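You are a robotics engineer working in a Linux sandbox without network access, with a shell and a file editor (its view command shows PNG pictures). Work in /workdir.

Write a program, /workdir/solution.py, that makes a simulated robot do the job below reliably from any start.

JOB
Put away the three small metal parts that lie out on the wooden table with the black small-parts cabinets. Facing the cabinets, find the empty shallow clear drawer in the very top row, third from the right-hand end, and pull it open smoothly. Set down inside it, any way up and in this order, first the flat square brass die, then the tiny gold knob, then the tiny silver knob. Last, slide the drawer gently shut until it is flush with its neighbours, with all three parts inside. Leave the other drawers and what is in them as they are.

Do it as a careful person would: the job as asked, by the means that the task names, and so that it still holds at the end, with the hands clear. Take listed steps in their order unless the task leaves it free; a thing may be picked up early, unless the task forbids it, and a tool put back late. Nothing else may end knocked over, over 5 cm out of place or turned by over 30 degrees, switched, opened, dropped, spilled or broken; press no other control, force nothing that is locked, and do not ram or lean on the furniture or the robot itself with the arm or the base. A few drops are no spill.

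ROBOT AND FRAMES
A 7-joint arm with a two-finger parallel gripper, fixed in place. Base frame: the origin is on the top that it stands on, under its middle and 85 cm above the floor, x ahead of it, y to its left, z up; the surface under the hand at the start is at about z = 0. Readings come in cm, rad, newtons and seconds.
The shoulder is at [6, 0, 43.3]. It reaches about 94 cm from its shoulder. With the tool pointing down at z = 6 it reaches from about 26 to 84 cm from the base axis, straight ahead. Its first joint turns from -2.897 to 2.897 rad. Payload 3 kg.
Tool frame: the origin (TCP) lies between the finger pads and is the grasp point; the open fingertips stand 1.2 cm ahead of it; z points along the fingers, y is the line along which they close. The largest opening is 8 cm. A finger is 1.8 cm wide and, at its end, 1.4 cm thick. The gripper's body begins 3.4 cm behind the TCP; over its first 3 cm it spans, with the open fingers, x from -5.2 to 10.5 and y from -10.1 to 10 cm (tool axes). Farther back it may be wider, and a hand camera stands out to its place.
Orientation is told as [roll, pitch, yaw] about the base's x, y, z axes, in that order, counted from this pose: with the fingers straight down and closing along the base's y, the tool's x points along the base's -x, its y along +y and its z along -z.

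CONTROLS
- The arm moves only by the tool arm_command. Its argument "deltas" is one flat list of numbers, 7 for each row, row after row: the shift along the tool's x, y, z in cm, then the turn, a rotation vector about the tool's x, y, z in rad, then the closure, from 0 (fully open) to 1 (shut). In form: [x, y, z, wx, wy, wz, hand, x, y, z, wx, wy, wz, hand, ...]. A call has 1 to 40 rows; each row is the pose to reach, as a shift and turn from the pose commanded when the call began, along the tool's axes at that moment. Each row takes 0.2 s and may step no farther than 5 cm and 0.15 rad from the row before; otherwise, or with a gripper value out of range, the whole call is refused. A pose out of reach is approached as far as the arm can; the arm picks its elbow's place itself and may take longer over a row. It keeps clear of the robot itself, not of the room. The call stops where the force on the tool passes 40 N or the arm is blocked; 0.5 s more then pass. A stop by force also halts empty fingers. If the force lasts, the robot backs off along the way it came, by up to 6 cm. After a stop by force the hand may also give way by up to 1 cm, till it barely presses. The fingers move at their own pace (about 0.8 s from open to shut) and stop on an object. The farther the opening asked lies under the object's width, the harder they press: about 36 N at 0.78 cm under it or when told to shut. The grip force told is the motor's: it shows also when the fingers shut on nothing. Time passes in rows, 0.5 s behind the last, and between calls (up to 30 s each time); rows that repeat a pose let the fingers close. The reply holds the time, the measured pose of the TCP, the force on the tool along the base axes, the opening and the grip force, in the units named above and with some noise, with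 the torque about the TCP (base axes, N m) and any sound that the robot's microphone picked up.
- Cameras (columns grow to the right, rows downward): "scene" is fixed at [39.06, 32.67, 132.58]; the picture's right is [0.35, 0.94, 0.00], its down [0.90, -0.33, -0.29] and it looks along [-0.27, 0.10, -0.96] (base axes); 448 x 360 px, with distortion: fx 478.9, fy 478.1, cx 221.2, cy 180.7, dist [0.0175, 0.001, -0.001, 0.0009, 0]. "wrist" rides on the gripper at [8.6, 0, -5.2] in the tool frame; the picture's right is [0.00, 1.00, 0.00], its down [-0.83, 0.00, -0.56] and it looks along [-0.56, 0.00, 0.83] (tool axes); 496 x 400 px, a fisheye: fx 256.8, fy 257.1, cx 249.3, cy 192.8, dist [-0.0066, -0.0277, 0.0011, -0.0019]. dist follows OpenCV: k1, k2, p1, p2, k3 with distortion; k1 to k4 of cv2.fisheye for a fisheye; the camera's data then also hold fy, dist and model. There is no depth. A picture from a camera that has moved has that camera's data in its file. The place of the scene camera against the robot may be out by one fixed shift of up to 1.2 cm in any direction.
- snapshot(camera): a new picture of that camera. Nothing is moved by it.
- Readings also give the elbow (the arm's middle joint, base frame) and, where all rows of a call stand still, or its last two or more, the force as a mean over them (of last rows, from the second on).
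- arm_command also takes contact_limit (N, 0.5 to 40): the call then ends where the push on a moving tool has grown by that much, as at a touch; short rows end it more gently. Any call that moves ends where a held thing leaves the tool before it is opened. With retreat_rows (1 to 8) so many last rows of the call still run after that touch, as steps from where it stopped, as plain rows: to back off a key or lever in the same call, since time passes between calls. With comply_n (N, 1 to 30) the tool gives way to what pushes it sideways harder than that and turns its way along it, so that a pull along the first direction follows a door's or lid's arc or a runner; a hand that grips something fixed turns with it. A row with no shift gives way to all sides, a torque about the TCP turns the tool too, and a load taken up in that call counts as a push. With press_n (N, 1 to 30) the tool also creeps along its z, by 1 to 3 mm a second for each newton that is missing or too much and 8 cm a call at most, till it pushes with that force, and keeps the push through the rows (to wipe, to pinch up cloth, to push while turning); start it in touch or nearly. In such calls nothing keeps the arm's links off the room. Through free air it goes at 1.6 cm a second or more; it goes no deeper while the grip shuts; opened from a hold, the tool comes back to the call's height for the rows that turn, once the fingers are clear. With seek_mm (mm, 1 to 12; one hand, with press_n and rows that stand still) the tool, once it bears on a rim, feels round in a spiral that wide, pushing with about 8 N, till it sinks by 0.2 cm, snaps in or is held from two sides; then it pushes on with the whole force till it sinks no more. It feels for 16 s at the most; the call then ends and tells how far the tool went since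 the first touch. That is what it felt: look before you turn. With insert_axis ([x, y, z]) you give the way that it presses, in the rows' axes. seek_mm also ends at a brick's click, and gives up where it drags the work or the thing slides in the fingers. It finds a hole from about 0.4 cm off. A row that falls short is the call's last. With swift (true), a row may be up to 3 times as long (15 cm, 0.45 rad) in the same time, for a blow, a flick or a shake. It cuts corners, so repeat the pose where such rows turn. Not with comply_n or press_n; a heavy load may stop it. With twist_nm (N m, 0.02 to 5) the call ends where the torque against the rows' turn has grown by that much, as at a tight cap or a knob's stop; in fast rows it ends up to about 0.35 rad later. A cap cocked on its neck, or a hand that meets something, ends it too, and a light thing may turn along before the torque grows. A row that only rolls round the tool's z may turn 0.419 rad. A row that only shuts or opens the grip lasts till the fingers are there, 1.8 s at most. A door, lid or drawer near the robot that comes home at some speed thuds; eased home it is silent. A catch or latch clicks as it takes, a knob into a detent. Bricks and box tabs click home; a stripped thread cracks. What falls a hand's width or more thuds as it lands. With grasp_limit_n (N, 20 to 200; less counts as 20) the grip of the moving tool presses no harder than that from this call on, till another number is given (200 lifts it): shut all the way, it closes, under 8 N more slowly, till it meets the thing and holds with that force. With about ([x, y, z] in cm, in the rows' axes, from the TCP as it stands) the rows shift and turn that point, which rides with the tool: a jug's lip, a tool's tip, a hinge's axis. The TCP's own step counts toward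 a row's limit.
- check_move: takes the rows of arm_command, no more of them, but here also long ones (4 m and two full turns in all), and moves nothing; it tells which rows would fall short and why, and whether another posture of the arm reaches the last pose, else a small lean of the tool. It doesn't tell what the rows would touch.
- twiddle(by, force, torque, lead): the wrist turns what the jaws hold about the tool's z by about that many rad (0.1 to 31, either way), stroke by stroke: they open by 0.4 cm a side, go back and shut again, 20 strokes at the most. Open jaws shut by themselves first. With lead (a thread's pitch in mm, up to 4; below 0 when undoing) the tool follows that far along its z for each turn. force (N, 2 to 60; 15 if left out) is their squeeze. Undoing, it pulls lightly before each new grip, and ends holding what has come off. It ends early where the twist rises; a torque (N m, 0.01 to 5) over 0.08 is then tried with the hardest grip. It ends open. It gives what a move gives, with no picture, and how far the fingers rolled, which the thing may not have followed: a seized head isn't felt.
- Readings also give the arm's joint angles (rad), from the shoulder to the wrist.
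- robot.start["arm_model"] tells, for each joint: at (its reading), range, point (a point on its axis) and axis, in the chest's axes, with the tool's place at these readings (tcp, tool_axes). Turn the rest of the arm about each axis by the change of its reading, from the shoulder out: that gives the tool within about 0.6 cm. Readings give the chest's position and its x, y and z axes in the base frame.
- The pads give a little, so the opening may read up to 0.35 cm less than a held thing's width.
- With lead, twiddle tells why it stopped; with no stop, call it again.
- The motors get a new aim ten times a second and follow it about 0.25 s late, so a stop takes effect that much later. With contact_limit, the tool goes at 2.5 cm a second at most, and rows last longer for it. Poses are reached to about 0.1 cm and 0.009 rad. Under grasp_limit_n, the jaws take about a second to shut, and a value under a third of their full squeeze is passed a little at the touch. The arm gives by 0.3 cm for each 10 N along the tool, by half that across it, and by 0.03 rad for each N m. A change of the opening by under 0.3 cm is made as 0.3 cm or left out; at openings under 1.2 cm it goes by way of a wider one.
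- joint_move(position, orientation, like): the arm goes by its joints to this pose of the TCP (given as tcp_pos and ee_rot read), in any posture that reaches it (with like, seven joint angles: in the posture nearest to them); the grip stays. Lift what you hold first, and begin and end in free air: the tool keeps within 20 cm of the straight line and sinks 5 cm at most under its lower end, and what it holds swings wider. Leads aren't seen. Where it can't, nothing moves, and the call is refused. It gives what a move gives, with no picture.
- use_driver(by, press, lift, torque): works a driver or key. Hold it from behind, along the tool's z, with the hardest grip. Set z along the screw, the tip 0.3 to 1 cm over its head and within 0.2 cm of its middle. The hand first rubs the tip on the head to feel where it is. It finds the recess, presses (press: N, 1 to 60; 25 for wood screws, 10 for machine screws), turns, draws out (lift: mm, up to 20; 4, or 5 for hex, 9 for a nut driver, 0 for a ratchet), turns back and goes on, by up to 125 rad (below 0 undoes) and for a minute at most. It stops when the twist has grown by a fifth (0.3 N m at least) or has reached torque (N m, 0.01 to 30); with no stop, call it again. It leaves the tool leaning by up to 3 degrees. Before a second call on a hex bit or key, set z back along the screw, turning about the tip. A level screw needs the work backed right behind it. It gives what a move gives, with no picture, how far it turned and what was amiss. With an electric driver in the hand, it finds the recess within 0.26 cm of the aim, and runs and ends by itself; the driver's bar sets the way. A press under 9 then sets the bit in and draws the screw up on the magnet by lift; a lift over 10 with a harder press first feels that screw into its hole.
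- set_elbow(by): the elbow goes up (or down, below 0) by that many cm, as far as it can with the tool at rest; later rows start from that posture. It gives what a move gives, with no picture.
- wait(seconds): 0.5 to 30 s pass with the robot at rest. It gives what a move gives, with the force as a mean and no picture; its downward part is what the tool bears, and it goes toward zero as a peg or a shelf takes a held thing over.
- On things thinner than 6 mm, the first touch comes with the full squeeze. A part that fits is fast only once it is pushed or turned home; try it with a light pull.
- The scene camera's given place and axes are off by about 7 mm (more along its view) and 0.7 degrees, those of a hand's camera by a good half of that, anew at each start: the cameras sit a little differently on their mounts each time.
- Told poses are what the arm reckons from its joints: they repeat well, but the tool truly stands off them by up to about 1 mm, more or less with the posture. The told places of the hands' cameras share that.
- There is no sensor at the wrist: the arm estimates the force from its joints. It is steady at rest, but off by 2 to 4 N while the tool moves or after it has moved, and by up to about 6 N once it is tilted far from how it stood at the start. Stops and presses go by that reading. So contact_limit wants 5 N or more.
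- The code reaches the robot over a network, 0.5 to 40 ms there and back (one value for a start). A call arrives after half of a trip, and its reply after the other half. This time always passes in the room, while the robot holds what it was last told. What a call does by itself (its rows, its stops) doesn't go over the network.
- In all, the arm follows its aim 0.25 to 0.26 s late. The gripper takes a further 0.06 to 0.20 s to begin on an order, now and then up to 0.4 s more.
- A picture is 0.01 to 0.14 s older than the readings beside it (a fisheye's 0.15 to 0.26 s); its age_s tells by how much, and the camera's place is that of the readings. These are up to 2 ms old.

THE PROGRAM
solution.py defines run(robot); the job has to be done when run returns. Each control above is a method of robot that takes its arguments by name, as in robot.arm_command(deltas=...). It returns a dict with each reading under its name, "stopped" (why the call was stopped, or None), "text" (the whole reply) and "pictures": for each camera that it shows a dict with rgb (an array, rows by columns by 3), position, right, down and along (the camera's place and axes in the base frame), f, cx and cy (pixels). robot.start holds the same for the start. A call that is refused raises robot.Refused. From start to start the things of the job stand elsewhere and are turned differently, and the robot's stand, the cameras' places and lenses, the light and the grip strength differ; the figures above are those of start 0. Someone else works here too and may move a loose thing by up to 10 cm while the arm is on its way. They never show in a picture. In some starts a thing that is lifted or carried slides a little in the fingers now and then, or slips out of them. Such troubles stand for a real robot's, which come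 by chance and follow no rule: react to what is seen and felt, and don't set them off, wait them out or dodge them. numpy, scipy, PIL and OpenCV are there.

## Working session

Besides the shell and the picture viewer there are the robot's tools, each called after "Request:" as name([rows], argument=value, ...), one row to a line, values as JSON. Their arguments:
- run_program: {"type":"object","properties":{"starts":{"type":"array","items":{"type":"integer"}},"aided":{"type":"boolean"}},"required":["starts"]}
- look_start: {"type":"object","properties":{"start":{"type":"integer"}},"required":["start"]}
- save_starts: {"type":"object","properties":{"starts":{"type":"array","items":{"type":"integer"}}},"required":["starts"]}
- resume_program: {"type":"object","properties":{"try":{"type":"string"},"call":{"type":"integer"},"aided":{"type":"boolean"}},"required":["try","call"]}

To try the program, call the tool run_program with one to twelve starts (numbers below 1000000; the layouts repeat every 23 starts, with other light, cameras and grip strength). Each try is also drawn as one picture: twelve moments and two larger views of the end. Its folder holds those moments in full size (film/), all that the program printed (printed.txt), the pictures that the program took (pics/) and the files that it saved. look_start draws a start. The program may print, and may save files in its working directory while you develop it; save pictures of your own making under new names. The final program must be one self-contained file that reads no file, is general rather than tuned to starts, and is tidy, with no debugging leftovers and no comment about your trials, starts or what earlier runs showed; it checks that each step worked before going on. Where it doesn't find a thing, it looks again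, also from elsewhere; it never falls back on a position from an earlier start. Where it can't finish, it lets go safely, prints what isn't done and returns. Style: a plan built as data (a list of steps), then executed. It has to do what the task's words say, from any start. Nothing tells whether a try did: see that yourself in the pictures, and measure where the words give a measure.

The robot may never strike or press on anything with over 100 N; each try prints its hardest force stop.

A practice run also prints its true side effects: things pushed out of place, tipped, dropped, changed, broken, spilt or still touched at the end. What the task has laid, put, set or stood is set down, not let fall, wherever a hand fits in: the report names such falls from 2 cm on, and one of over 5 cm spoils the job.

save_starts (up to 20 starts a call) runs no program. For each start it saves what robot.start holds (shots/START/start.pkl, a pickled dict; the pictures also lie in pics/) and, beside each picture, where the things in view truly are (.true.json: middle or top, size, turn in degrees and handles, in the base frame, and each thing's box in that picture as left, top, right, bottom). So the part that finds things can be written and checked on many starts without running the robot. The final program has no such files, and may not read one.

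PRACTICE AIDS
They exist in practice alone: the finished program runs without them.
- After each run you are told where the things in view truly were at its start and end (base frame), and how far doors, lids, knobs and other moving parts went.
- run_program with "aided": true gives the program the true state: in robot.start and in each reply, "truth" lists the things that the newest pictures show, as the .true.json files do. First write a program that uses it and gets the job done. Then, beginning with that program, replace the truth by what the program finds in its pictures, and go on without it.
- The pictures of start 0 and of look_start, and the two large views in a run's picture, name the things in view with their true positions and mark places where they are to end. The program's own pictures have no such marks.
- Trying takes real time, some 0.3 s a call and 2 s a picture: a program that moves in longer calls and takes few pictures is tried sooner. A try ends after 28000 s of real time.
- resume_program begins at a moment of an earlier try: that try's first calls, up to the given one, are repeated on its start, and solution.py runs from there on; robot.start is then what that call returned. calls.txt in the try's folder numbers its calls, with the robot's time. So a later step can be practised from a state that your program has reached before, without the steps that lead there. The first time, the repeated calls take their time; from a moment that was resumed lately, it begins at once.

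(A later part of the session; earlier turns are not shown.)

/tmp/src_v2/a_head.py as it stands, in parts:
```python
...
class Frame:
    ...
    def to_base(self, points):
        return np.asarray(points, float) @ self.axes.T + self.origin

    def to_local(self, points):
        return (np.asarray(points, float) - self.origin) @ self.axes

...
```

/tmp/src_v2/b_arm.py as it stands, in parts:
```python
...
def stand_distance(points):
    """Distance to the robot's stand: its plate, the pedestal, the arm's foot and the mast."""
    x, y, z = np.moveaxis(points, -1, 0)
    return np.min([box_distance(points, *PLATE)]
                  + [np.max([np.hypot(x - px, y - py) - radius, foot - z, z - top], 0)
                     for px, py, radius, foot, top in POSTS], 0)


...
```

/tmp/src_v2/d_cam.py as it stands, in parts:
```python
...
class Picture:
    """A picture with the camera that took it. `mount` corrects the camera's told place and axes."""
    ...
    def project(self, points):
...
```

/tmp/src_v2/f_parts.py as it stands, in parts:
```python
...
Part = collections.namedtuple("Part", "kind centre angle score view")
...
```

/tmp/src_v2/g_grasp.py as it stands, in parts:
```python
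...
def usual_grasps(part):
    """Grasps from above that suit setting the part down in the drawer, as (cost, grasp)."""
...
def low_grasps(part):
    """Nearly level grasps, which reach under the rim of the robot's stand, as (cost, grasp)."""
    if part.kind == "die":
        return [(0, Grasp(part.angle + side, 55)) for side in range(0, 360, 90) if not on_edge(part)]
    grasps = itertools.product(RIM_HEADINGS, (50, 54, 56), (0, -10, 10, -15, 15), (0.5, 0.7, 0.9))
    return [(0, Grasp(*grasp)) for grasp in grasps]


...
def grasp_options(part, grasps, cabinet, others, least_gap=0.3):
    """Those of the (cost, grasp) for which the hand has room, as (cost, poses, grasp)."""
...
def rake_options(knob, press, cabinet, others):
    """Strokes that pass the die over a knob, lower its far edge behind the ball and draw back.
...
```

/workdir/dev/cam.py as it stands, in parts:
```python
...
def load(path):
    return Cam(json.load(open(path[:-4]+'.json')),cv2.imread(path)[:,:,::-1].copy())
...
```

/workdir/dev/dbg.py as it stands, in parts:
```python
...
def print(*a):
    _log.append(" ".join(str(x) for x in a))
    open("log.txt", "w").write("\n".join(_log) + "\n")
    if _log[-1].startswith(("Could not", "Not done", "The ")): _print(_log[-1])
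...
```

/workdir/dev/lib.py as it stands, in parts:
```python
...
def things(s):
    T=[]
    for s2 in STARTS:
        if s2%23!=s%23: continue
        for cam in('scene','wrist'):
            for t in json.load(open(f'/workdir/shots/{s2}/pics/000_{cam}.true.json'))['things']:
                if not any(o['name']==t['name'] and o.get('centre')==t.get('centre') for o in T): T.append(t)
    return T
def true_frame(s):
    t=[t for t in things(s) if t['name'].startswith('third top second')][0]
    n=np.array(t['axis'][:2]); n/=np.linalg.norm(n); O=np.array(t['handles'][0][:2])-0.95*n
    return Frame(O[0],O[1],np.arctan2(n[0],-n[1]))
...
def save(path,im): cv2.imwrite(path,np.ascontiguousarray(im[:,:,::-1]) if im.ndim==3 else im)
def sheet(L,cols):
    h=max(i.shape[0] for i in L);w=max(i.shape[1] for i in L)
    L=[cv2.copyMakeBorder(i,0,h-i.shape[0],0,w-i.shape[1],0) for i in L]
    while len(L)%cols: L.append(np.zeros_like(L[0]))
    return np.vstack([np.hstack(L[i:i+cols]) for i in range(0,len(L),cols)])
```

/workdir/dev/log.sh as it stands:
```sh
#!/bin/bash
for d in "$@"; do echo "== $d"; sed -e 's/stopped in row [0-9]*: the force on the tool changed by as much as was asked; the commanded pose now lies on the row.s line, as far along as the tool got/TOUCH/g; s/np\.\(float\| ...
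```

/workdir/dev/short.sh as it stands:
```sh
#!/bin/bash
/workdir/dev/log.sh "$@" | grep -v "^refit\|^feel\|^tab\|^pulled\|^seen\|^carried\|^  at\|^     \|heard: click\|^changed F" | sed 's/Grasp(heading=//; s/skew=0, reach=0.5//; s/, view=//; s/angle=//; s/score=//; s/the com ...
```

```bash
cd /workdir && cat src/d_cam.py src/e_cabinet.py src/f_parts.py
```

```text
# ---------------------------------------------------------------- cameras

class Picture:
    """A picture with the camera that took it. `mount` corrects the camera's told place and axes."""

    def __init__(self, data, mount=np.zeros(6)):
        self.data = data
        self.rgb = data["rgb"]
        told = np.array([data["right"], data["down"], data["along"]], float)
        self.position = np.array(data["position"], float) + mount[:3] @ told
        self.axes = turn(mount[3:]) @ told
        self.focal = np.array([data["f"], data.get("fy", data["f"])])
        self.centre = np.array([data["cx"], data["cy"]])
        self.dist = np.array(data.get("dist", np.zeros(5)), float)
        self.fisheye = data.get("model") == "fisheye"

    def bend(self, angle):
        k, a = self.dist, angle * angle
        return 1 + a * (k[0] + a * (k[1] + a * (k[2] + a * k[3])))

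    def project(self, points):
        p = (np.asarray(points, float) - self.position) @ self.axes.T
        if self.fisheye:
            r = np.hypot(p[..., 0], p[..., 1]) + 1e-9
            angle = np.minimum(np.arctan2(r, p[..., 2]), 1.45)
            flat = p[..., :2] * (angle * self.bend(angle) / r)[..., None]
        else:
            x, y = np.moveaxis(np.clip(p[..., :2] / np.maximum(p[..., 2:], 1e-3), -1.5, 1.5), -1, 0)
            k1, k2, p1, p2, k3 = self.dist
            r = x * x + y * y
            g = 1 + r * (k1 + r * (k2 + r * k3))
            flat = np.stack([x * g + 2 * p1 * x * y + p2 * (r + 2 * x * x),
                             y * g + p1 * (r + 2 * y * y) + 2 * p2 * x * y], -1)
        return flat * self.focal + self.centre

    def rays(self, pixels):
        flat = (np.asarray(pixels, float) - self.centre) / self.focal
        if self.fisheye:
            r = np.linalg.norm(flat, axis=-1, keepdims=True) + 1e-9
            angle = r
            for _ in range(10):
                angle = r / self.bend(angle)
            return np.concatenate([flat * np.sin(angle) / r, np.cos(angle)], -1) @ self.axes
        flat = cv2.undistortPoints(flat.reshape(-1, 1, 2), np.eye(3), self.dist).reshape(flat.shape)
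        return unit(np.concatenate([flat, np.ones(flat.shape[:-1] + (1,))], -1)) @ self.axes

    def at_height(self, pixels, z):
        rays = self.rays(pixels)
        return self.position + rays * (z - self.position[2]) / np.minimum(rays[..., 2:], -1e-3)

    def sample(self, image, points):
        """Values of an image of this picture's size where a grid of points shows in it."""
        pixels = self.project(points).astype(np.float32)
        return cv2.remap(image, pixels[..., 0], pixels[..., 1], cv2.INTER_LINEAR)

    def shows(self, pixels):
        """Whether pixels lie in the picture, clear of the fisheye's rim and of the open hand."""
        x, y = pixels[..., 0], pixels[..., 1]
        height, width = self.rgb.shape[:2]
        inside = (x > 3) & (y > 3) & (x < width - 4) & (y < height - 4)
        if not self.fisheye:
            return inside
        side = abs(x - self.centre[0])
        y = y - self.centre[1]
        return inside & (np.hypot(side, y) < 245) & (y < 150 - side ** 2 / 1100) & ((y < 45) | (side < 65))

    def past_robot(self, points, q):
        """Whether the lines of sight to points miss the arm and its stand."""
        rays, distance = unit(points - self.position), np.linalg.norm(points - self.position, axis=1)
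        keep = ARM_BALLS if self.fisheye else slice(None)
        offset = ball_centres(q)[keep] - self.position
        along = rays @ offset.T
        arm = (along > 0) & ((offset ** 2).sum(1) - along ** 2 < (BALL_RADIUS[keep] + 1) ** 2)
        free = ~(arm & (along < distance[:, None])).any(1)
        posts = [np.array([[x - r, y - r, foot], [x + r, y + r, top]]) for x, y, r, foot, top in POSTS[1:]]
        for box in [PLATE + [[-0.4], [0.4]]] + posts:
            free &= box_entry(self.position, rays, *box)[0] > distance
        return free


HAND_CAMERA = np.array([8.6, -0.1, -5.2])
HAND_CAMERA_AXES = np.array([[0, 1, 0], [-0.829, 0, -0.559], [-0.559, 0, 0.829]])


def viewpoint(eye, target, upward):
    """The tool pose that puts the hand camera at `eye`, facing `target`, with `upward` at the top."""
    along = unit(target - eye)
    right = unit(np.cross(along, upward))
    axes = np.array([right, np.cross(along, right), along]).T @ unit(HAND_CAMERA_AXES)
    return eye - axes @ HAND_CAMERA, axes


# ---------------------------------------------------------------- finding the cabinets

# Odds of a dark, a wooden and a grey pixel on: the background, the table, a cabinet's shell, its front.
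SURFACE_ODDS = np.log([[0.15, 0.08, 0.77], [0.05, 0.87, 0.08], [0.92, 0.03, 0.05], [0.20, 0.10, 0.70]])


def sorted_pixels(picture, q):
    """Rays of a spread of pixels off the robot, and whether each is dark (0), wooden (1) or grey (2)."""
    height, width = picture.rgb.shape[:2]
    pixels = np.stack(np.meshgrid(np.arange(4, width, 5), np.arange(4, height, 5)), -1).reshape(-1, 2)
    pixels = pixels[picture.shows(pixels)]
    rays = picture.rays(pixels)
    free = picture.past_robot(picture.position + 500 * rays, q)
    pixels, rays = pixels[free], rays[free]
    colour = cv2.blur(picture.rgb.astype(np.float32), (5, 5))[pixels[:, 1], pixels[:, 0]] + 4
    light = colour.mean(1) / np.percentile(colour.mean(1), 85)
    warmth = np.log(colour[:, 0] / colour[:, 2])
    wooden = warmth > np.percentile(warmth[light > 0.6], 15) + 0.2
    return rays, np.where(light < 0.27, 0, np.where(wooden, 1, 2))


def locate_roughly(views):
    """The cabinet frame that explains the pictures best, and how much better than no furniture."""
    rng = np.random.default_rng(0)
    samples = []
    for picture, q in views:
        rays, kinds = sorted_pixels(picture, q)
        order = rng.permutation(len(kinds))
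        gain = (SURFACE_ODDS - SURFACE_ODDS[0])[:, kinds[order]]
        samples.append((picture.position, rays[order].astype(np.float32), gain))

    def fit(yaw, stands, count):
        """Mean gain in odds for each place of the robot's base in the cabinet frame."""
        axes, total = turn([0, 0, yaw]), 0
        for position, rays, gain in samples:
            origin = (position @ axes + np.c_[stands, np.zeros(len(stands))])[:, None]
            local = rays[:count] @ axes
            surface = np.isfinite(box_entry(origin, local, TABLE[0] * (1, 1, 0.1), TABLE[1])[0]).astype(int)
            nearest = np.inf
            for box in CABINETS:
                distance, face = box_entry(origin, local, *box)
                surface = np.where(distance < nearest, 2 + (face == 1), surface)
                nearest = np.minimum(nearest, distance)
            total = total + gain[surface, np.arange(len(local))].mean(1)
        return total / len(samples)

    stands = np.array(list(itertools.product(np.arange(-65, 31, 5.0), np.arange(-42, -17, 8.0))))
    trials = []
    for yaw in np.arange(0, 2 * np.pi, 0.13):
        gains = fit(yaw, stands, 500)
        trials.append((gains.max(), *stands[gains.argmax()], yaw * 40))
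    fits = [minimize(lambda x: -fit(x[2] / 40, x[None, :2], 6000)[0], guess[1:], method="Nelder-Mead",
                     options={"initial_simplex": guess[1:] + 3 * np.eye(4, 3), "xatol": 0.1, "fatol": 1e-3})
            for guess in sorted(trials)[-3:]]
    best = min(fits, key=lambda result: result.fun)
    yaw = best.x[2] / 40
    x, y, _ = -turn([0, 0, yaw]) @ (*best.x[:2], 0)
    return Frame(x, y, yaw), -best.fun


def find_bars(picture, cabinet, reach):
    """Where pieces of the dark bars between the drawers show: (pixel, point on the bar, its direction)."""
    across, found = np.array([1.0, 0, 0]), []
    pieces = ([((x, BAR_DEPTH, z), across, UP, 1.6) for x in UPRIGHT_BARS for z in ROWS]
              + [((x, BAR_DEPTH, z), UP, across, 2.8) for z in LEVEL_BARS for x in COLUMNS])
    grey = picture.rgb.astype(np.float32).mean(2)
    eye = cabinet.to_local(picture.position)
    offsets = np.arange(-reach - 1.2, reach + 1.21, 0.05)
    for point, normal, along, half in pieces:
        point = np.array(point)
        grid = cabinet.to_base(point + offsets[:, None] * normal + np.linspace(-half, half, 13)[:, None, None] * along)
        pixels = picture.project(grid)
        if not picture.shows(pixels).all() or np.linalg.norm(pixels[6, 20] - pixels[6, 0]) < 3:
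            continue
        profile = picture.sample(grey, grid).mean(0)
        k = 24 + profile[24:-24].argmin()
        sides = [profile[k::-1], profile[k:]]
        light = [np.percentile(side, 80) for side in sides]
        if profile[k] > 0.7 * min(light):
            continue
        edges = []
        for side, level in zip(sides, profile[k] + 0.55 * (np.array(light) - profile[k])):
            i = np.argmax(side > level)
            edges.append(0.05 * np.interp(level, side[i - 1:i + 1], [i - 1, i]))
        if not 0.5 < sum(edges) < 1.9:
            continue
        offset = offsets[k] + (edges[1] - edges[0]) / 2
        if along is UP:  # the drawers' sides show through their fronts and shift the bar toward the viewer
            offset -= 0.14 * np.tanh((eye[0] - point[0]) / -eye[1] / 0.08)
        found.append((picture.project(cabinet.to_base(point + offset * normal)), point, along))
    return found


def locate_exactly(cabinet, shots, mount):
    """Fit the cabinet frame and the hand camera's mount to the bars seen in several hand pictures.

    Returns both, and the number of bar pieces that agree with the fit.
    """
    x = np.r_[cabinet.pose, mount]
    for reach in (2.0, 1.0, 0.6):
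        seen = [(shot, find_bars(Picture(shot, x[3:]), Frame(*x[:3]), reach)) for shot in shots]
        seen = [(shot, *map(np.array, zip(*bars))) for shot, bars in seen if bars]
        if not seen:
            return cabinet, mount, 0

        def misses(x):
            frame, parts = Frame(*x[:3]), []
            for shot, pixels, points, directions in seen:
                picture = Picture(shot, x[3:])
                planes = unit(np.cross(frame.to_base(points) - picture.position, directions @ frame.axes.T))
                parts.append((planes * picture.rays(pixels)).sum(1) * picture.focal[0])
            return np.concatenate(parts + [x[3:6] * 1.5, x[6:] * 60])

        fit = least_squares(misses, x, loss="soft_l1", f_scale=0.4)
        x = fit.x
    return Frame(*x[:3]), x[3:], int((abs(fit.fun[:-6]) < 0.8).sum())


# ---------------------------------------------------------------- finding the parts

DIE_HALF, DIE_THICKNESS = 2.0, 1.2
KNOB_RADIUS, BALL_HEIGHT = 0.75, 1.45
YELLOWNESS = {"die": 1, "gold": 1, "silver": -1}
LEAST_SCORE = {"die": 0.5, "gold": 0.5, "silver": 0.35}

# `centre` is the middle of the die or of a knob's ball. `angle` is the direction of a level
# side of the die, the direction of a lying knob's foot, or None for a standing knob. `score` tells
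# how well that outline fits in `view`.
Part = collections.namedtuple("Part", "kind centre angle score view")


def on_edge(part):
    return part.kind == "die" and part.centre[2] > DIE_THICKNESS


def foot_of(knob):
    return -UP if knob.angle is None else turn(np.radians(knob.angle) * UP)[:, 0]


def circle(count):
    angles = np.arange(count) * 2 * np.pi / count
    return np.c_[np.cos(angles), np.sin(angles)]


def disc(centre, normal, radius):
    first = unit(np.cross(normal, (0.3, 0.5, 0.1)))
    return centre + radius * circle(20) @ np.array([first, np.cross(normal, first)])


def solids(part, eye):
    """Point sets whose outlines together make the outline of the part as seen from `eye`."""
    if part.kind == "die":
        sides = (DIE_HALF, DIE_THICKNESS / 2, DIE_HALF) if on_edge(part) else (DIE_HALF, DIE_HALF, DIE_THICKNESS / 2)
        corners = np.array(list(itertools.product((-1, 1), repeat=3))) * sides
        return [part.centre + corners @ turn(np.radians(part.angle) * UP).T]
    foot = foot_of(part)
    return [disc(part.centre, unit(part.centre - eye), KNOB_RADIUS),
            np.vstack([disc(part.centre + depth * foot, foot, radius) for depth, radius in ((1.45, 0.72), (0.8, 0.32))])]


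def read_pixels(image, pixels):
    flat = pixels.reshape(-1, pixels.shape[-2], 2).astype(np.float32)
    values = [cv2.remap(image, part[..., 0], part[..., 1], cv2.INTER_LINEAR, borderMode=cv2.BORDER_REPLICATE)
              for part in np.array_split(flat, len(flat) // 30000 + 1)]
    return np.concatenate(values).reshape(pixels.shape[:-1] + image.shape[2:])


class TableView:
    """A hand picture of the table, in terms of how each pixel differs from the wood.

    `looks` holds two channels: yellowness beyond that of equally bright wood, and brightness.
    """

    def __init__(self, picture, q, cabinet):
        self.picture, self.q, self.cabinet = picture, q, cabinet
        rgb = cv2.GaussianBlur(picture.rgb.astype(np.float32), (0, 0), 0.7)
        light = rgb[..., :2].mean(2)
        yellow = (light - rgb[..., 2]) / (light + 12)
        pixels = np.indices(light.shape[::-1]).T[::2, ::2]
        table = self.sees(picture.at_height(pixels.reshape(-1, 2), 0.0)).reshape(pixels.shape[:2])
        self.table = cv2.resize(table.astype(np.float32), light.shape[::-1])
        x, y = pixels[table].T
        tint = np.median(yellow)
        if len(x) > 200:
            wood = np.c_[light[y, x], yellow[y, x]][yellow[y, x] > 0.6 * np.percentile(yellow[y, x], 70)]
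            curve = [np.median(group, 0) for group in np.array_split(wood[wood[:, 0].argsort()], 8)]
            tint = np.interp(light, *np.transpose(curve))
        self.looks = np.dstack([(yellow - tint) / 0.25, np.log(light + 12) / 0.9]).astype(np.float32)

    def on_table(self, points):
        inside = box_distance(self.cabinet.to_local(points)[..., :2], TABLE[0, :2], TABLE[1, :2] * (1, 0)) < -0.3
        return inside & (np.hypot(points[..., 0], points[..., 1]) > POSTS[0][2])

    def sees(self, points):
        """Whether points are in plain view, with the table behind them."""
        eye = self.picture.position
        behind = eye + (points - eye) * eye[2] / (eye[2] - points[:, 2:])
        seen = self.on_table(behind) & self.picture.shows(self.picture.project(points))
        seen[seen] = self.picture.past_robot(points[seen], self.q)
        return seen

    def standing_out(self, kind, centres):
        """How much a patch at each centre differs, as that part would, from nearly all of a ring around it."""
        if kind == "die":
            inner, outer = (self.picture.project(centres[:, None] + np.c_[ring, np.zeros(len(ring))])
                            for ring in (np.vstack([1.5 * circle(5), 0.6 * circle(7)]), 3.9 * circle(12)))
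        else:
            pixels = self.picture.project(centres)[:, None]
            scale = self.picture.focal[0] / np.linalg.norm(centres - self.picture.position, axis=1)[:, None, None]
            inner = pixels + scale * np.vstack([0.5 * circle(8), 0.25 * circle(4)])
            outer = pixels + scale * 1.9 * circle(12)
        patch = np.median(read_pixels(self.looks, inner), 1)[:, None]
        yellow, light = np.moveaxis(patch - read_pixels(cv2.blur(self.looks, (3, 3)), outer), -1, 0)
        sign = YELLOWNESS[kind]
        contrast = np.maximum(sign * yellow, 0) + 0.5 * abs(light) * (sign * patch[..., 0] > 0.15)
        backed = read_pixels(self.table, outer) > 0.5
        lowest = np.sort(np.where(backed, contrast, 9), 1)
        return np.where(backed.sum(1) > 8, lowest[:, 1:4].mean(1), lowest[:, :3].mean(1) * (backed.sum(1) > 4))

    def bare(self, points):
        """Whether the table is bare wood at all of these points that are in view."""
        points = points[self.sees(points)]
        return not len(points) or self.picture.sample(self.looks, points[None])[0, :, 0].min() > -0.25

    def matched(self, part, reach):
        """The part shifted by up to `reach` to where its outline has the most contrast."""
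        picture = self.picture
        scale = picture.focal[0] / np.linalg.norm(part.centre - picture.position)
        hulls = [cv2.convexHull(picture.project(solid).astype(np.float32))[:, 0]
                 for solid in solids(part, picture.position)]
        inner, outer = [], []
        for hull in hulls:
            loop = np.vstack([hull, hull[:1]])
            run = np.r_[0, np.linalg.norm(np.diff(loop, axis=0), axis=1).cumsum()]
            marks = np.linspace(0, run[-1], 36 if part.kind == "die" else 24, endpoint=False)
            before, after = (np.transpose([np.interp((marks + d) % run[-1], run, side) for side in loop.T])
                             for d in (-0.5, 0.5))
            outward = unit(after - before) @ [[0, -1], [1, 0]] * (1.2 + 0.05 * scale)
            for point, step in zip((before + after) / 2, outward):
                if all(cv2.pointPolygonTest(other, (point + step).tolist(), True) < -1 for other in hulls):
                    inner.append(point - step)
                    outer.append(point + step)
        offsets = np.linspace(-reach, reach, 25) * scale
        shifts = np.stack(np.meshgrid(offsets, offsets), -1).reshape(-1, 1, 2)
        step = read_pixels(self.looks, inner + shifts) - read_pixels(self.looks, outer + shifts)
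        yellow = YELLOWNESS[part.kind] * step[..., 0]
        score = np.tanh(np.maximum(yellow, -0.3 * yellow) + 0.8 * abs(step[..., 1])).mean(1)
        pixel = picture.project(part.centre) + shifts[score.argmax(), 0]
        return part._replace(centre=picture.at_height(pixel, part.centre[2]), score=score.max())

    def support(self, part):
        """A fitted pose's score, put right for what the view favours.

        A bare ball fits a lying knob's outline nearly as well as the whole knob does. On the other hand,
        a knob that lies with its foot toward the camera can be made to fit a standing one.
        """
        if part.kind == "die" or part.angle is None:
            return part.score
        feet_apart = np.cross(foot_of(part) + UP, unit(self.picture.position - part.centre))
        return part.score + np.interp(np.linalg.norm(feet_apart), (0.75, 0.95), (-0.08, 0.07))

    def fit(self, kind, near, witnesses, tumbled):
        """The exact pose of a part that shows near a point. Other views help to tell how a `tumbled` one lies."""
        def overall_support(part):
            checks = [(view, 0.005 * np.linalg.norm(view.picture.position - near))
                      for view in witnesses if tumbled and view is not self]
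            return self.support(part) + sum(view.support(view.matched(part, slack)) for view, slack in checks)

        if kind == "die":
            guesses = [(DIE_THICKNESS / 2, angle) for angle in range(0, 90, 6)]
            guesses += [(DIE_HALF, angle) for angle in range(0, 180, 9) if tumbled]
        else:
            guesses = [(BALL_HEIGHT, None)] + [(KNOB_RADIUS, angle) for angle in range(0, 360, 20) if tumbled]
        pixel = self.picture.project(near)
        parts = [Part(kind, self.picture.at_height(pixel, z), angle, 0, self) for z, angle in guesses]
        parts = [self.matched(self.matched(part, 2.0 if kind == "die" else 1.5), 0.15) for part in parts]
        best = max(parts, key=overall_support)
        angles = [None] if best.angle is None else best.angle + np.arange(-5, 6) * (1 if kind == "die" else 3)
        return max((self.matched(best._replace(angle=angle), 0.25) for angle in angles), key=lambda part: part.score)


def sightings(views, kind):
    """The likeliest places of a part on the table, as (strength, point), over all views that show them."""
    height, step = (1.0, 0.5) if kind == "die" else (BALL_HEIGHT, 0.3)
    xs, ys = np.arange(TABLE[0, 0], TABLE[1, 0], step), np.arange(TABLE[0, 1], -1, step)
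    grid = views[0].cabinet.to_base(np.stack(np.meshgrid(xs, ys, [height]), -1).reshape(-1, 3))
    total, weight = np.zeros((2, len(grid)))
    for view in views:
        distance = np.linalg.norm(grid - view.picture.position, axis=1)
        seen = distance < 60
        seen[seen] = view.sees(grid[seen])
        if seen.any():
            score = np.zeros(len(grid))
            score[seen] = view.standing_out(kind, grid[seen])
            share = seen * np.minimum(2, (35 / distance) ** 2)
            total += share * np.minimum(ndimage.maximum_filter(score.reshape(len(ys), -1), 3).ravel(), 1.5)
            weight += share
    strength = ndimage.uniform_filter((total / (weight + 0.3)).reshape(len(ys), -1), 3).ravel()
    found = []
    for _ in range(5):
        best = strength.argmax()
        found.append((strength[best], grid[best]))
        strength = strength * (np.linalg.norm(grid - grid[best], axis=1) > 2.5)
    return found


def spot(views, kind, least, ignored, tumbled, earlier):
    """The best-supported pose of a part in these views, leaving out the (point, radius) in `ignored`.

    An `earlier` sighting counts in favour of its place, and its view serves as a second witness.
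    """
    def free(point):
        return all(np.linalg.norm((point - place)[:2]) > radius for place, radius in ignored)

    best = None
    for strength, point in sightings(views, kind):
        showing = [view for view in views if view.sees(point[None])[0]]
        if 1.5 * strength < least or not showing or not free(point):
            continue
        known = earlier is not None and np.linalg.norm((earlier.centre - point)[:2]) < 1.6
        witnesses = [earlier.view] if known else showing[:3]
        part = max((view.fit(kind, point, witnesses, tumbled) for view in showing), key=lambda part: part.score)
        quality = strength * part.score * (1.5 if known else 1)
        if part.score > LEAST_SCORE[kind] and quality > least and free(part.centre):
            least, best = quality, part
    return best


def drawer_floor(picture, cabinet):
    """The floor of the open drawer as an image with pixels of 1 mm."""
    grid = np.stack(np.meshgrid(np.arange(-4, 4, 0.1), np.arange(-DRAWER_TRAVEL, -0.5, 0.1), [DRAWER_FLOOR + 0.9]), -1)
    rgb = cv2.GaussianBlur(picture.rgb.astype(np.float32), (0, 0), 1.0)
    return picture.sample(rgb, cabinet.to_base(grid[:, :, 0]))


def changed_area(before, after):
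    """The area (cm2) of the largest patch in which two images of the drawer's floor clearly differ."""
    after = after * np.median((before + 10) / (after + 10), (0, 1)).astype(np.float32)
    near = np.ones((3, 3), np.uint8)
    excess = np.maximum(after - cv2.dilate(before, near), cv2.erode(before, near) - after).max(2)
    changed = ndimage.binary_opening(excess > 0.12 * np.median(before) + 2, iterations=1)
    labels, _ = ndimage.label(ndimage.binary_dilation(changed, iterations=3))
    return 0.01 * np.bincount(labels[changed], minlength=1).max()
```

```bash
cd /workdir && cat src/g_grasp.py; cat dev/dbg.py; cat dev/lib.py; dev/short.sh 031_start122 | head -80
```

```text
# ---------------------------------------------------------------- grasps

FINGER_TIP, FINGER_HALF = 1.2, 0.9
APPROACH_OPENING = {"die": 6.2, "gold": 3.8, "silver": 3.8}
HELD_WIDTH = {"die": (3.5, 4.4), "gold": (0.8, 2.4), "silver": (0.8, 2.4)}
LOW_TILT = 50               # from this tilt on, the hand comes in level instead of from above
RIM_HEADINGS = (180, 90, 270)
RAKE_LEAN, RAKE_HEIGHT = 15, 4.48

# `reach` is how far from the TCP the middle of a knob's ball, or of the die on its edge, is held.
Grasp = collections.namedtuple("Grasp", "heading tilt skew reach", defaults=(0, 0.5))


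def shell(*sections):
    """Points on a solid that runs through rectangles given as (z, x from, x to, y from, y to)."""
    points = []
    for a, b in zip(sections, sections[1:]):
        for z, x0, x1, y0, y1 in np.linspace(a, b, int(abs(a[0] - b[0]) / 0.5) + 2):
            points += [(x, y, z) for x in (x0, x1) for y in np.linspace(y0, y1, int((y1 - y0) / 0.6) + 2)]
            points += [(x, y, z) for y in (y0, y1) for x in np.linspace(x0, x1, int((x1 - x0) / 0.6) + 2)]
    return np.array(points)


FINGER = shell((1.2, -0.9, 0.9, 0, 1.3), (-0.8, -0.9, 0.9, 0, 1.5), (-2.4, -1.05, 1.05, 0.5, 2.5),
               (-3.7, -1.05, 1.05, 0.5, 2.6))
HAND_BODY = np.vstack([
    shell((-3.6, -1.9, 1.9, -9.5, 9.4), (-4.5, -2.1, 2.1, -10.1, 10), (-8.5, -2.2, 2.2, -9.8, 9.3),
          (-10.4, -3.0, 3.0, -9.6, 9.0)),
    shell((-4.5, -5.25, -2.8, -1.6, 1.6), (-8, -5.25, -2.8, -1.6, 1.6)),
    shell((0, -1.35, 1.35, -1.55, 1.35), (-2.6, -1.35, 1.35, -1.55, 1.35)) @ turn([0, 0.593, 0]) + HAND_CAMERA])


def finger_points(opening):
    finger = FINGER + (0, opening / 2, 0)
    return np.vstack([finger, finger * (1, -1, 1)])


def hand_gap(pose, opening, cabinet, others):
    """The least gap between the hand and the robot's stand, the cabinets or other parts."""
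    points = np.vstack([HAND_BODY, finger_points(opening)]) @ pose[1].T + pose[0]
    gaps = [stand_distance(points), -cabinet.to_local(points)[:, 1] - 0.4]
    gaps += [np.linalg.norm(points - part.centre, axis=1) - (3.2 if part.kind == "die" else 1.5) for part in others]
    return min(gap.min() for gap in gaps)


def path_gap(poses, opening, cabinet, others):
    path = poses[:1] + [pose for leg in zip(poses, poses[1:]) for pose in poses_between(*leg, 3.0, 0.3)]
    return min(hand_gap(pose, opening, cabinet, others) for pose in path)


def grasp_poses(part, grasp, floor=0.25):
    """Tool poses to look at a part from, to pass, and to take it with the fingertips above `floor`.

    Parts are taken near the fingertips, so that they reach down to the drawer's floor.
    """
    axes = tool_axes(*grasp[:3])
    lean = np.sin(np.radians(grasp.tilt))
    ahead = turn(np.radians(grasp.heading) * UP)[:, 0]
    lowest = max(floor - (finger_points(APPROACH_OPENING[part.kind]) @ axes[2]).min(),
                 floor - 0.1 - (HAND_BODY @ axes[2]).min())
    if on_edge(part):
        position = part.centre + grasp.reach * UP
    elif part.kind == "die":
        position = (part.centre - 2.0 * lean * ahead) * (1, 1, 0) + (lowest + 0.25 * (grasp.tilt < 10)) * UP
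    else:
        position = part.centre - grasp.reach * axes[:, 2]
        position[2] = max(position[2], lowest)
    if grasp.tilt >= LOW_TILT:
        look, passing = 4.5 * UP - 13 * ahead, 0.5 * UP - 4 * ahead
    else:
        look = 2.5 * lean * UP - 7 * axes[:, 2]
        passing = 0.4 * look
    return [(position + offset, axes) for offset in (look, passing, 0)]


def usual_grasps(part):
    """Grasps from above that suit setting the part down in the drawer, as (cost, grasp)."""
    if on_edge(part):
        return [(0, Grasp(part.angle + side, tilt, 0, 1.5)) for side in (90, 270) for tilt in (25, 35)]
    inward = np.degrees(np.arctan2(-part.centre[1], 6 - part.centre[0]))
    headings = inward + np.arange(0, 360, 22.5) if part.angle is None else part.angle + np.arange(0, 360, 90)
    tilts = {33: 0, 20: 0.4, 45: 0.4, 0: 0.9} if part.kind == "die" else {0: 0, 18: 0.3, 33: 0.6, 48: 0.9}
    return [(cost + 0.2 * (1 - np.cos(np.radians(heading - inward))), Grasp(heading, tilt))
            for heading in headings for tilt, cost in tilts.items()]


def low_grasps(part):
    """Nearly level grasps, which reach under the rim of the robot's stand, as (cost, grasp)."""
    if part.kind == "die":
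        return [(0, Grasp(part.angle + side, 55)) for side in range(0, 360, 90) if not on_edge(part)]
    grasps = itertools.product(RIM_HEADINGS, (50, 54, 56), (0, -10, 10, -15, 15), (0.5, 0.7, 0.9))
    return [(0, Grasp(*grasp)) for grasp in grasps]


def rake_grasps(die):
    """Grasps by the top of the die on its edge."""
    return [(0, Grasp(die.angle + side, RAKE_LEAN, 0, DIE_HALF + 0.3)) for side in (90, 270)]


def grasp_options(part, grasps, cabinet, others, least_gap=0.3):
    """Those of the (cost, grasp) for which the hand has room, as (cost, poses, grasp)."""
    options, opening = [], APPROACH_OPENING[part.kind]
    for cost, grasp in grasps:
        poses = grasp_poses(part, grasp)
        if part.kind != "die":
            across, _, ahead = (part.centre - poses[-1][0]) @ poses[-1][1]
            on_pad = min(FINGER_TIP - ahead, FINGER_HALF - abs(across))
            if on_pad < 0.1:
                continue
            cost += 4 * max(0.45 - on_pad, 0)
        if hand_gap(poses[-1], opening, cabinet, others) > least_gap:
            gap = path_gap(poses, opening, cabinet, others)
            if gap > least_gap:
                options.append((cost + 0.5 * max(1.8 - gap, 0), poses, grasp))
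    return options


def rake_options(knob, press, cabinet, others):
    """Strokes that pass the die over a knob, lower its far edge behind the ball and draw back.

    The die slopes down ahead of the fingers, and its underside comes `press` below the ball's skin.
    """
    options, drop = [], RAKE_HEIGHT - knob.centre[2]
    for heading, behind in itertools.product(RIM_HEADINGS, np.arange(2.3, 3.9, 0.05)):
        slope = np.arccos((DIE_THICKNESS / 2 + KNOB_RADIUS - press) / np.hypot(drop, behind)) - np.arctan2(behind, drop)
        level, hooked = tool_axes(0, 80), tool_axes(0, min(90 + RAKE_LEAN - np.degrees(slope), 79.6 - 14 * press))
        poses = Frame(*knob.centre[:2], np.radians(heading)).poses([
            ((-19, 0, 11), level), ((-8, 0, 5), level), ((-behind - 0.2, 0, 4.9), level),
            ((-behind, 0, RAKE_HEIGHT), hooked), ((-behind - 8, 0, RAKE_HEIGHT), hooked),
            ((-behind - 7.7, 0, 6.2), level), ((-19, 0, 11), level)])
        if hand_gap(poses[3], 4, cabinet, others) > 0.36 and path_gap(poses, 4, cabinet, others) > 0.3:
            options.append((3 * behind, poses, None))
    return options


np.set_printoptions(precision=2, suppress=True, linewidth=200)
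_print = print
_log = []
def print(*a):
    _log.append(" ".join(str(x) for x in a))
    open("log.txt", "w").write("\n".join(_log) + "\n")
    if _log[-1].startswith(("Could not", "Not done", "The ")): _print(_log[-1])
_snap = Arm.snapshot
def _snapshot(self, camera="wrist"):
    import pickle
    shot = _snap(self, camera)
    _shots.append((shot, self.q, self.width, len(_log)))
    pickle.dump(_shots, open("shots.pkl", "wb"))
    return shot
_shots = []
Arm.snapshot = _snapshot
_note = Arm.note
def _note2(self, reply):
    _note(self, reply)
    if self.stopped: print("  !", reply.get("clock"), self.stopped, self.position, self.width)
    if "heard" in reply.get("text", "") or "sound" in reply.get("text", ""): print("  ~", reply.get("clock"), [l for l in reply["text"].split("\n") if "heard" in l or "sound" in l])
Arm.note = _note2
TableView.__repr__ = lambda self: ""
import sys,glob,json,pickle,os
import numpy as np
np.set_printoptions(precision=2,suppress=True,linewidth=200)
def build(parts=None):
    src=''.join(open(f).read() for f in sorted(glob.glob('/workdir/src/*.py')))
    return src
G={}
exec(compile(build(),'sol','exec'),G)
globals().update({k:v for k,v in G.items() if not k.startswith('__')})
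STARTS=sorted(int(s) for s in os.listdir('/workdir/shots'))
def start_of(s): return pickle.load(open(f'/workdir/shots/{s}/start.pkl','rb'))
def things(s):
    T=[]
    for s2 in STARTS:
        if s2%23!=s%23: continue
        for cam in('scene','wrist'):
            for t in json.load(open(f'/workdir/shots/{s2}/pics/000_{cam}.true.json'))['things']:
                if not any(o['name']==t['name'] and o.get('centre')==t.get('centre') for o in T): T.append(t)
    return T
def true_frame(s):
    t=[t for t in things(s) if t['name'].startswith('third top second')][0]
    n=np.array(t['axis'][:2]); n/=np.linalg.norm(n); O=np.array(t['handles'][0][:2])-0.95*n
    return Frame(O[0],O[1],np.arctan2(n[0],-n[1]))
def load_pic(path,mount=np.zeros(6)):
    d=json.load(open(path[:-4]+'.json')); d['rgb']=cv2.imread(path)[:,:,::-1].copy(); return Picture(d,mount)
def save(path,im): cv2.imwrite(path,np.ascontiguousarray(im[:,:,::-1]) if im.ndim==3 else im)
def sheet(L,cols):
    h=max(i.shape[0] for i in L);w=max(i.shape[1] for i in L)
    L=[cv2.copyMakeBorder(i,0,h-i.shape[0],0,w-i.shape[1],0) for i in L]
    while len(L)%cols: L.append(np.zeros_like(L[0]))
    return np.vstack([np.hstack(L[i:i+cols]) for i in range(0,len(L),cols)])
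== 031_start122
found 1 'gold', ([10.88, -8.38, 1.45]), None, (0.71))
close 180, tilt=56, skew=-10, reach=0.9) 'gold', ([10.82, -8.15, 1.45]), None, (0.69))
found 1 'gold', ([10.78, -8.23, 1.45]), None, (0.70))
close (65), tilt=55, ) 'die', ([36.82, 8.9 , 0.6 ]), (66), (0.78))
grip 3.97 None [36.12 7.41 1.9 ] [36.16 7.4 1.87]
lift 3.97 None
lowered [0.03 0.06 0.06] 3.97 None
found 1 'die', ([29.76, 2.04, 2. ]), (90), (0.88))
close (180), tilt=15, skew=0, reach=2.3) 'die', ([29.76, 2.08, 2. ]), (89), (0.83))
grip 3.97 None [29.73 2.02 4.37] [29.76 2.08 4.3 ]
lift 3.97 None
rake (([13.08, -8.23, 4.48]), ([[-0.3 , 0. , -0.95],
lowered [-0.02 0.03 0.39] 3.97 None
found 1 'die', ([30.22, 1.93, 0.6 ]), (0), (0.89))
found 1 'gold', ([19.29, -7.89, 0.75]), (186), (0.79))
found 1 'silver', ([15.9 , 3.95, 1.45]), None, (0.72))
close (90), tilt=55, ) 'die', ([30.25, 1.98, 0.6 ]), (1), (0.66))
grip 3.97 None [30.26 0.35 1.9 ] [30.27 0.34 1.87]
lift 3.97 None
lowered [-0.02 0.04 0.04] 3.97 None
found 1 'die', ([29.69, 2.02, 2. ]), (135), (0.88))
close (405), tilt=15, skew=0, reach=2.3) 'die', ([29.7 , 2.04, 2. ]), (135), (0.76))
grip 3.97 None [29.73 2.03 4.29] [29.7 2.04 4.3 ]
lift 3.97 None
rake None
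lowered [ 0.01 -0. 0.05] 3.97 None
found 1 'die', ([29.72, 1.72, 0.6 ]), (1), (0.89))
found 1 'silver', ([15.95, 3.92, 1.45]), None, (0.72))
close (91), tilt=55, ) 'die', ([29.76, 1.71, 0.6 ]), (-1), (0.65))
grip 3.97 None [29.72 0.09 1.82] [29.74 0.07 1.87]
lift 3.97 None
lowered [ 0.02 -0. 0.08] 3.97 None
found 1 'die', ([29.7 , 1.96, 2. ]), (90), (0.88))
close (180), tilt=15, skew=0, reach=2.3) 'die', ([29.72, 2. , 2. ]), (90), (0.77))
grip 3.97 None [29.71 2.03 4.34] [29.72 2. 4.3 ]
lift 3.97 None
rake None
lowered [ 0.02 -0.02 0.31] 3.97 None
found 1 'die', ([30.19, 1.95, 0.6 ]), (0), (0.92))
found 1 'silver', ([15.94, 3.92, 1.45]), None, (0.73))
close (90), tilt=55, ) 'die', ([30.21, 2.02, 0.6 ]), (0), (0.62))
grip 3.97 None [30.21 0.38 1.83] [30.21 0.39 1.87]
lift 3.97 None
lowered [0.01 0.02 0.01] 3.97 None
found 1 'die', ([29.73, 2. , 2. ]), (134), (0.89))
close (404), tilt=15, skew=0, reach=2.3) 'die', ([29.75, 2.02, 2. ]), (136), (0.80))
grip 3.97 None [29.74 1.99 4.34] [29.75 2.02 4.3 ]
lift 3.97 None
rake None
lowered [ 0.03 -0.02 0.03] 3.97 None
found 1 'die', ([29.71, 1.68, 0.6 ]), (0), (0.91))
found 1 'silver', ([15.9 , 3.92, 1.45]), None, (0.72))
close (90), tilt=55, ) 'die', ([29.7 , 1.79, 0.6 ]), (-1), (0.76))
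grip 6.16 TOUCH [29.65 0.09 1.91] [29.67 0.15 1.87]
lift 6.16 None
found 1 'die', ([22.97, 2.86, 0.6 ]), (7), (0.90))
beside 'silver', ([15.74, 4. , 1.45]), None, (0.82))
close (187), tilt=55, ) 'die', ([22.95, 2.82, 0.6 ]), (7), (0.88))
grip 3.94 None [24.59 3.07 2.11] [24.58 3.02 2.07]
lift 3.94 None
lowered [ 0.03 -0.04 0.05] 3.94 None
found 1 'die', ([37.67, 5.94, 2. ]), (-1), (0.87))
close (269), tilt=15, skew=0, reach=2.3) 'die', ([37.7, 5.9, 2. ]), (-1), (0.73))
grip 3.97 None [37.71 5.95 4.32] [37.7 5.9 4.3]
lift 3.97 None
rake None
lowered [ 0. -0.03 0.18] 3.97 None
found 1 'die', ([37.35, 6.33, 0.6 ]), (46), (0.90))
found 1 'silver', ([15.94, 3.95, 1.45]), None, (0.76))
close 180, tilt=56, skew=10, reach=0.5) 'silver', ([15.83, 4.14, 1.45]), None, (0.74))
grip 1.35 None [16.22 4.15 2.15] [16.24 4.23 2.18]
lift 1.35 None
lowered [0.03 0.02 0.05] 1.35 None
found 1 'silver', ([49.65, 13.74, 1.45]), None, (0.79))
close (226), tilt=33, ) 'die', ([37.4 , 6.25, 0.6 ]), (46), (0.88))
grip 3.94 None [38.12 7.07 1.96] [38.16 7.03 1.95]
lift 3.94 None
lowered [ 0.06 -0.02 0.16] 3.94 None
changed 19.55
```

```bash
cd /workdir/dev && cat > t1.py <<'E'
from lib import *
import itertools,time
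F=true_frame(7)
S=Part('silver',np.array([15.9,3.95,1.45]),None,.7,None)
Gd=Part('gold',np.array([19.29,-7.89,.75]),186,.7,None)
D=Part('die',np.array([30.2,1.93,.6]),0,.7,None)
for name,o in (('none',[]),('gold',[Gd]),('die',[D]),('both',[Gd,D])):
    t=time.time()
    print(name,len(grasp_options(S,usual_grasps(S),F,o)),len(grasp_options(S,low_grasps(S),F,o)),len(rake_options(S,0,F,o)),round(time.time()-t,2))
for s in range(23):
    F=true_frame(s)
    P=F.to_base(list(itertools.product(range(-40,24,4),range(-30,-15,4),[0])))
    L=F.to_local(P)
    cloth=(L[:,0]>10)&(L[:,1]<-20.5)
    n=np.linalg.norm(P,axis=1)
    pos={t['name']:np.array(t.get('centre',t.get('top')))[:2] for t in things(s) if 'knob' in t['name'] or 'die' in t['name']}
    print(s,F.to_local([0,0,0])[:2],round(F.heading),((n>30)&(n<60)&~cloth).sum(),((stand_distance(P)>22)&(n<62)&~cloth).sum(),{k[:12]:v for k,v in pos.items()})
E
python3 t1.py
```

```text
none 0 14 32 0.39
gold 0 14 32 0.46
die 0 0 0 0.19
both 0 0 0 0.23
0 [-50.13 -32.13] 45 32 16 {'brass die': array([31.6, 20.6]), 'lid knob': array([40.9, 41.1])}
1 [-30.19 -32.13] -45 15 4 {'brass die': array([ 19.1, -24.3]), 'lid knob': array([56.2, -0.1])}
2 [-30.2  -32.15] 0 15 7 {'brass die': array([26. , -0.2]), 'lid knob': array([39.9, 39.6])}
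3 [-40.2  -32.15] 0 23 18 {'brass die': array([38.2, -3.5]), 'lid knob': array([49.9, 39.6])}
4 [-30.12 -32.2 ] 45 15 2 {'brass die': array([25.9, 25.3]), 'lid knob': array([29.7, 20.9])}
5 [-50.2  -32.15] 0 32 24 {'brass die': array([33.5,  1. ]), 'lid knob': array([40.5, 39.6])}
6 [-30.2  -32.15] 0 15 7 {'brass die': array([20.9, -5.5]), 'lid knob': array([11.1, 10.7])}
7 [-30.2  -32.15] 0 15 7 {'brass die': array([37. ,  8.9]), 'lid knob': array([16.1,  4.2])}
8 [-40.16 -32.2 ] 45 23 8 {'brass die': array([26.4, 14.3]), 'lid knob': array([21.8, 36.4])}
9 [-50.13 -32.13] 45 32 16 {'brass die': array([20.9, 33.4]), 'lid knob': array([19.9, 14.1])}
10 [-50.13 -32.13] 45 32 16 {'brass die': array([52.3, 39.3]), 'lid knob': array([31.6, 20.3])}
11 [-40.16 -32.2 ] 45 23 8 {'brass die': array([29.5, 23.5]), 'lid knob': array([19.4, 22.3])}
12 [-30.1  -32.15] -90 15 7 {'brass die': array([  8.8, -40.3]), 'lid knob': array([ 10.9, -21.9])}
13 [-30.1  -32.15] -90 15 7 {'brass die': array([  5. , -33.3]), 'lid knob': array([  6.8, -39.7])}
14 [-40.2  -32.15] 0 23 18 {'brass die': array([28.3,  2.3]), 'lid knob': array([26.1,  7.9])}
15 [-35.14 -32.13] 45 20 3 {'brass die': array([30.8, 30.8]), 'lid knob': array([25.4, 38.4])}
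16 [-50.13 -32.13] 45 32 16 {'brass die': array([25.3, 26.7]), 'lid knob': array([39.6, 44. ])}
17 [-50.2  -32.15] 0 32 24 {'brass die': array([36.5,  7.3]), 'lid knob': array([44.6, 11.6])}
18 [-25.1  -32.15] 0 9 3 {'brass die': array([48.5, -8.8]), 'lid knob': array([34.9, 39.6])}
19 [-30.2  -32.15] 0 15 7 {'brass die': array([29. , -1.2]), 'lid knob': array([31. , -8.3])}
20 [-30.2  -32.15] 0 15 7 {'brass die': array([29.4, -2.2]), 'lid knob': array([54.1, 11.9])}
21 [-40.16 -32.2 ] 45 23 8 {'brass die': array([18.6, 29.5]), 'lid knob': array([33.6, 37.5])}
22 [-35.2  -32.15] 0 20 11 {'brass die': array([29.6,  7.8]), 'lid knob': array([23.3,  8.2])}
```

```bash
cd /workdir && dev/short.sh 031_start117 031_start119 | head -120
```

```text
== 031_start117
found 1 'silver', ([ 8.98, 11.5 , 1.45]), None, (0.81))
beside 'gold', ([30.81, -1.67, 1.45]), None, (0.83))
close (150), tilt=33, ) 'die', ([25.94, -0.07, 0.6 ]), (60), (0.94))
grip 3.97 None [26.88 -0.52 1.77] [26.88 -0.62 1.75]
lift 3.97 None
lowered [-0.03 0.02 0. ] 3.97 None
found 1 'die', ([38.05, 6.31, 0.6 ]), (46), (0.91))
close (136), tilt=55, ) 'die', ([37.97, 6.29, 0.6 ]), (46), (0.88))
grip 3.97 None [39.25 5.14 1.87] [39.15 5.15 1.87]
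lift 3.97 None
lowered [ 0. -0. 0.05] 3.97 None
found 1 'die', ([38.08, 6.03, 2. ]), (-2), (0.84))
close (268), tilt=15, skew=0, reach=2.3) 'die', ([38.08, 6.09, 2. ]), (-2), (0.78))
grip 3.97 None [38.03 6.1 4.35] [38.08 6.09 4.3 ]
lift 3.97 None
rake (([11.78, 11.5 , 4.48]), ([[-0.24, 0. , -0.97],
lowered [ 0.01 -0.04 0.07] 3.97 None
found 1 'die', ([30.2 , 10.26, 0.6 ]), (1), (0.91))
found 1 'silver', ([16.31, 11.24, 1.45]), None, (0.82))
close (181), tilt=33, ) 'die', ([30.24, 10.28, 0.6 ]), (1), (0.89))
grip 3.97 None [31.33 10.29 1.93] [31.33 10.3 1.95]
lift 3.97 None
lowered [-0.03 0.03 0.24] 3.97 None
changed 19.08
close (198.65), tilt=0, ) 'gold', ([30.84, -1.69, 1.45]), None, (0.88))
grip 1.43 None [30.84 -1.68 1.89] [30.84 -1.69 1.95]
lift 1.43 None
lowered [-0.03 -0.03 0.03] 1.4 None
changed 2.53
close (182.45), tilt=48, ) 'silver', ([16.44, 11.38, 1.45]), None, (0.69))
grip 1.49 None [16.9 11.35 1.8 ] [16.81 11.39 1.78]
lift 1.46 None
lowered [-0.01 -0.03 0.03] 1.46 None
changed 2.54
The three parts are in the drawer, and it is shut.
== 031_start119
beside 'gold', ([29.27, 21.65, 1.45]), None, (0.60))
close (314), tilt=33, ) 'die', ([26.08, 25.33, 0.6 ]), (43), (0.90))
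grip 3.98 None [25.26 26.04 1.67] [25.33 26.12 1.75]
 ! 75.4 stopped in row 7: the held thing left the tool; [24.28 27.22 4.72] 2.99
lift 0.0 None
dropped at [22.8 28.91 9. ]
found 1 'die', ([25.4 , 26.51, 0.6 ]), (38), (0.88))
beside 'gold', ([29.37, 21.59, 1.45]), None, (0.60))
close (308), tilt=33, ) 'die', ([25.43, 26.48, 0.6 ]), (38), (0.90))
grip 3.98 None [24.75 27.29 1.75] [24.75 27.34 1.75]
lift 3.98 None
lowered [0.04 0.02 0.07] 3.98 None
changed 19.38
close (132.73), tilt=0, ) None
found 2 'gold', ([26.52, 41.49, 1.45]), None, (0.77))
close (-93.81), tilt=0, ) 'gold', ([26.45, 41.4 , 1.45]), None, (0.86))
grip 1.38 None [26.45 41.34 1.91] [26.45 41.4 1.95]
lift 1.38 None
lowered [0.01 0.02 0.08] 1.38 None
changed 2.45
close (-138.73), tilt=18, ) 'silver', ([29.83, 20.94, 1.45]), None, (0.72))
grip 1.4 None [29.93 21.08 1.88] [29.95 21.05 1.93]
lift 1.4 None
lowered [-0.01 -0.01 0.03] 1.38 None
changed 2.96
refused it found no way there; nothing moved
The three parts are in the drawer, and it is shut.
```

```bash
cd /workdir && cat dev/show.py; grep -n "" runs/031_start119/log.txt | cut -c1-330 | head -30
```

```text
import sys; sys.path.insert(0,'/workdir/dev')
from lib import *
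run=sys.argv[1]; S=pickle.load(open(f'/workdir/runs/{run}/shots.pkl','rb'))
idx=eval(sys.argv[2]) if len(sys.argv)>2 else range(len(S))
L=[]
for i in idx:
    im=S[i][0]['rgb'].copy(); cv2.putText(im,str(i%len(S)),(5,20),0,0.7,(255,255,0),2); L.append(im)
save('/tmp/s.png',sheet(L,int(sys.argv[3]) if len(sys.argv)>3 else 3)); print(len(S))
1:refit [-1.21 44.06  0.79] [-0.09 -0.01  0.46  0.    0.    0.  ] 81
2:seen {'die': Part(kind='die', centre=array([26.03, 25.36,  0.6 ]), angle=np.int64(44), score=np.float32(0.8724894), view=), 'gold': Part(kind='gold', centre=array([26.51, 41.51,  1.45]), angle=None, score=np.float32(0.8757741), view=), 'silver': Part(kind='silver', centre=array([29.94, 21.01,  1.45]), angle=None, score=np.floa
3:refit [-1.18 44.    0.79] [-0.18 -0.14  0.45  0.01 -0.    0.  ] 92
4:  ! 39.4 stopped in row 13: the force on the tool changed by as much as was asked; the commanded pose now lies on the row's line, as far along as the tool got [-0.2  43.06 56.78] 6.81
5:feel -0.1297241385881706 stopped in row 13: the force on the tool changed by as much as was asked; the commanded pose now lies on the row's line, as far along as the tool got [-0.3 -1.1  0.3]
6:tab 5.54 [-3.75  1.35 -0.2 ] [-0.14 -1.67 56.85]
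7:pulled 5.57 [2.55 1.7  3.8 ] [  0.02 -13.93  56.82]
8:changed False
9:beside Part(kind='gold', centre=array([29.27, 21.65,  1.45]), angle=None, score=np.float32(0.60007757), view=)
10:close Grasp(heading=np.int64(314), tilt=33, skew=0, reach=0.5) Part(kind='die', centre=array([26.08, 25.33,  0.6 ]), angle=np.int64(43), score=np.float32(0.90363055), view=)
11:grip 3.98 None [25.26 26.04  1.67] [25.33 26.12  1.75]
12:  ! 75.4 stopped in row 7: the held thing left the tool; the commanded pose is now the measured one [24.28 27.22  4.72] 2.99
13:lift 0.0 None
14:dropped at [22.8  28.91  9.  ]
15:found 1 Part(kind='die', centre=array([25.4 , 26.51,  0.6 ]), angle=np.int64(38), score=np.float32(0.8833086), view=)
16:beside Part(kind='gold', centre=array([29.37, 21.59,  1.45]), angle=None, score=np.float32(0.60575897), view=)
17:close Grasp(heading=np.int64(308), tilt=33, skew=0, reach=0.5) Part(kind='die', centre=array([25.43, 26.48,  0.6 ]), angle=np.int64(38), score=np.float32(0.9040397), view=)
18:grip 3.98 None [24.75 27.29  1.75] [24.75 27.34  1.75]
19:lift 3.98 None
20:carried 3.98 None
21:lowered [0.04 0.02 0.07] 3.98 None
22:changed 19.38
23:close Grasp(heading=np.float64(132.73543901648648), tilt=0, skew=0, reach=0.5) None
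24:found 2 Part(kind='gold', centre=array([26.52, 41.49,  1.45]), angle=None, score=np.float32(0.773396), view=)
25:close Grasp(heading=np.float64(-93.81638757430383), tilt=0, skew=0, reach=0.5) Part(kind='gold', centre=array([26.45, 41.4 ,  1.45]), angle=None, score=np.float32(0.86455405), view=)
26:grip 1.38 None [26.45 41.34  1.91] [26.45 41.4   1.95]
27:lift 1.38 None
28:carried 1.38 None
29:lowered [0.01 0.02 0.08] 1.38 None
30:changed 2.45
```

```bash
cd /workdir && cat > dev/t2.py <<'E'
from lib import *
S=pickle.load(open('/workdir/runs/031_start119/shots.pkl','rb'))
print([(i,s[3]) for i,s in enumerate(S)])
L=[]
for i,s in enumerate(S):
    if s[3] in (8,15,22):
        P=Picture(s[0]); px=P.project(np.array([29.6,21.2,1.2])).astype(int)
        im=s[0]['rgb']
        L.append(im.copy())
        x,y=np.clip(px,40,[456,360])
        L.append(cv2.resize(im[y-40:y+40,x-40:x+40],(400,400),interpolation=cv2.INTER_CUBIC))
save('/tmp/s.png',sheet(L,4))
E
cd dev && python3 t2.py
```

```text
[(0, 0), (1, 0), (2, 0), (3, 0), (4, 0), (5, 2), (6, 7), (7, 8), (8, 14), (9, 15), (10, 21), (11, 22), (12, 23), (13, 23), (14, 24), (15, 29), (16, 30), (17, 35)]
```

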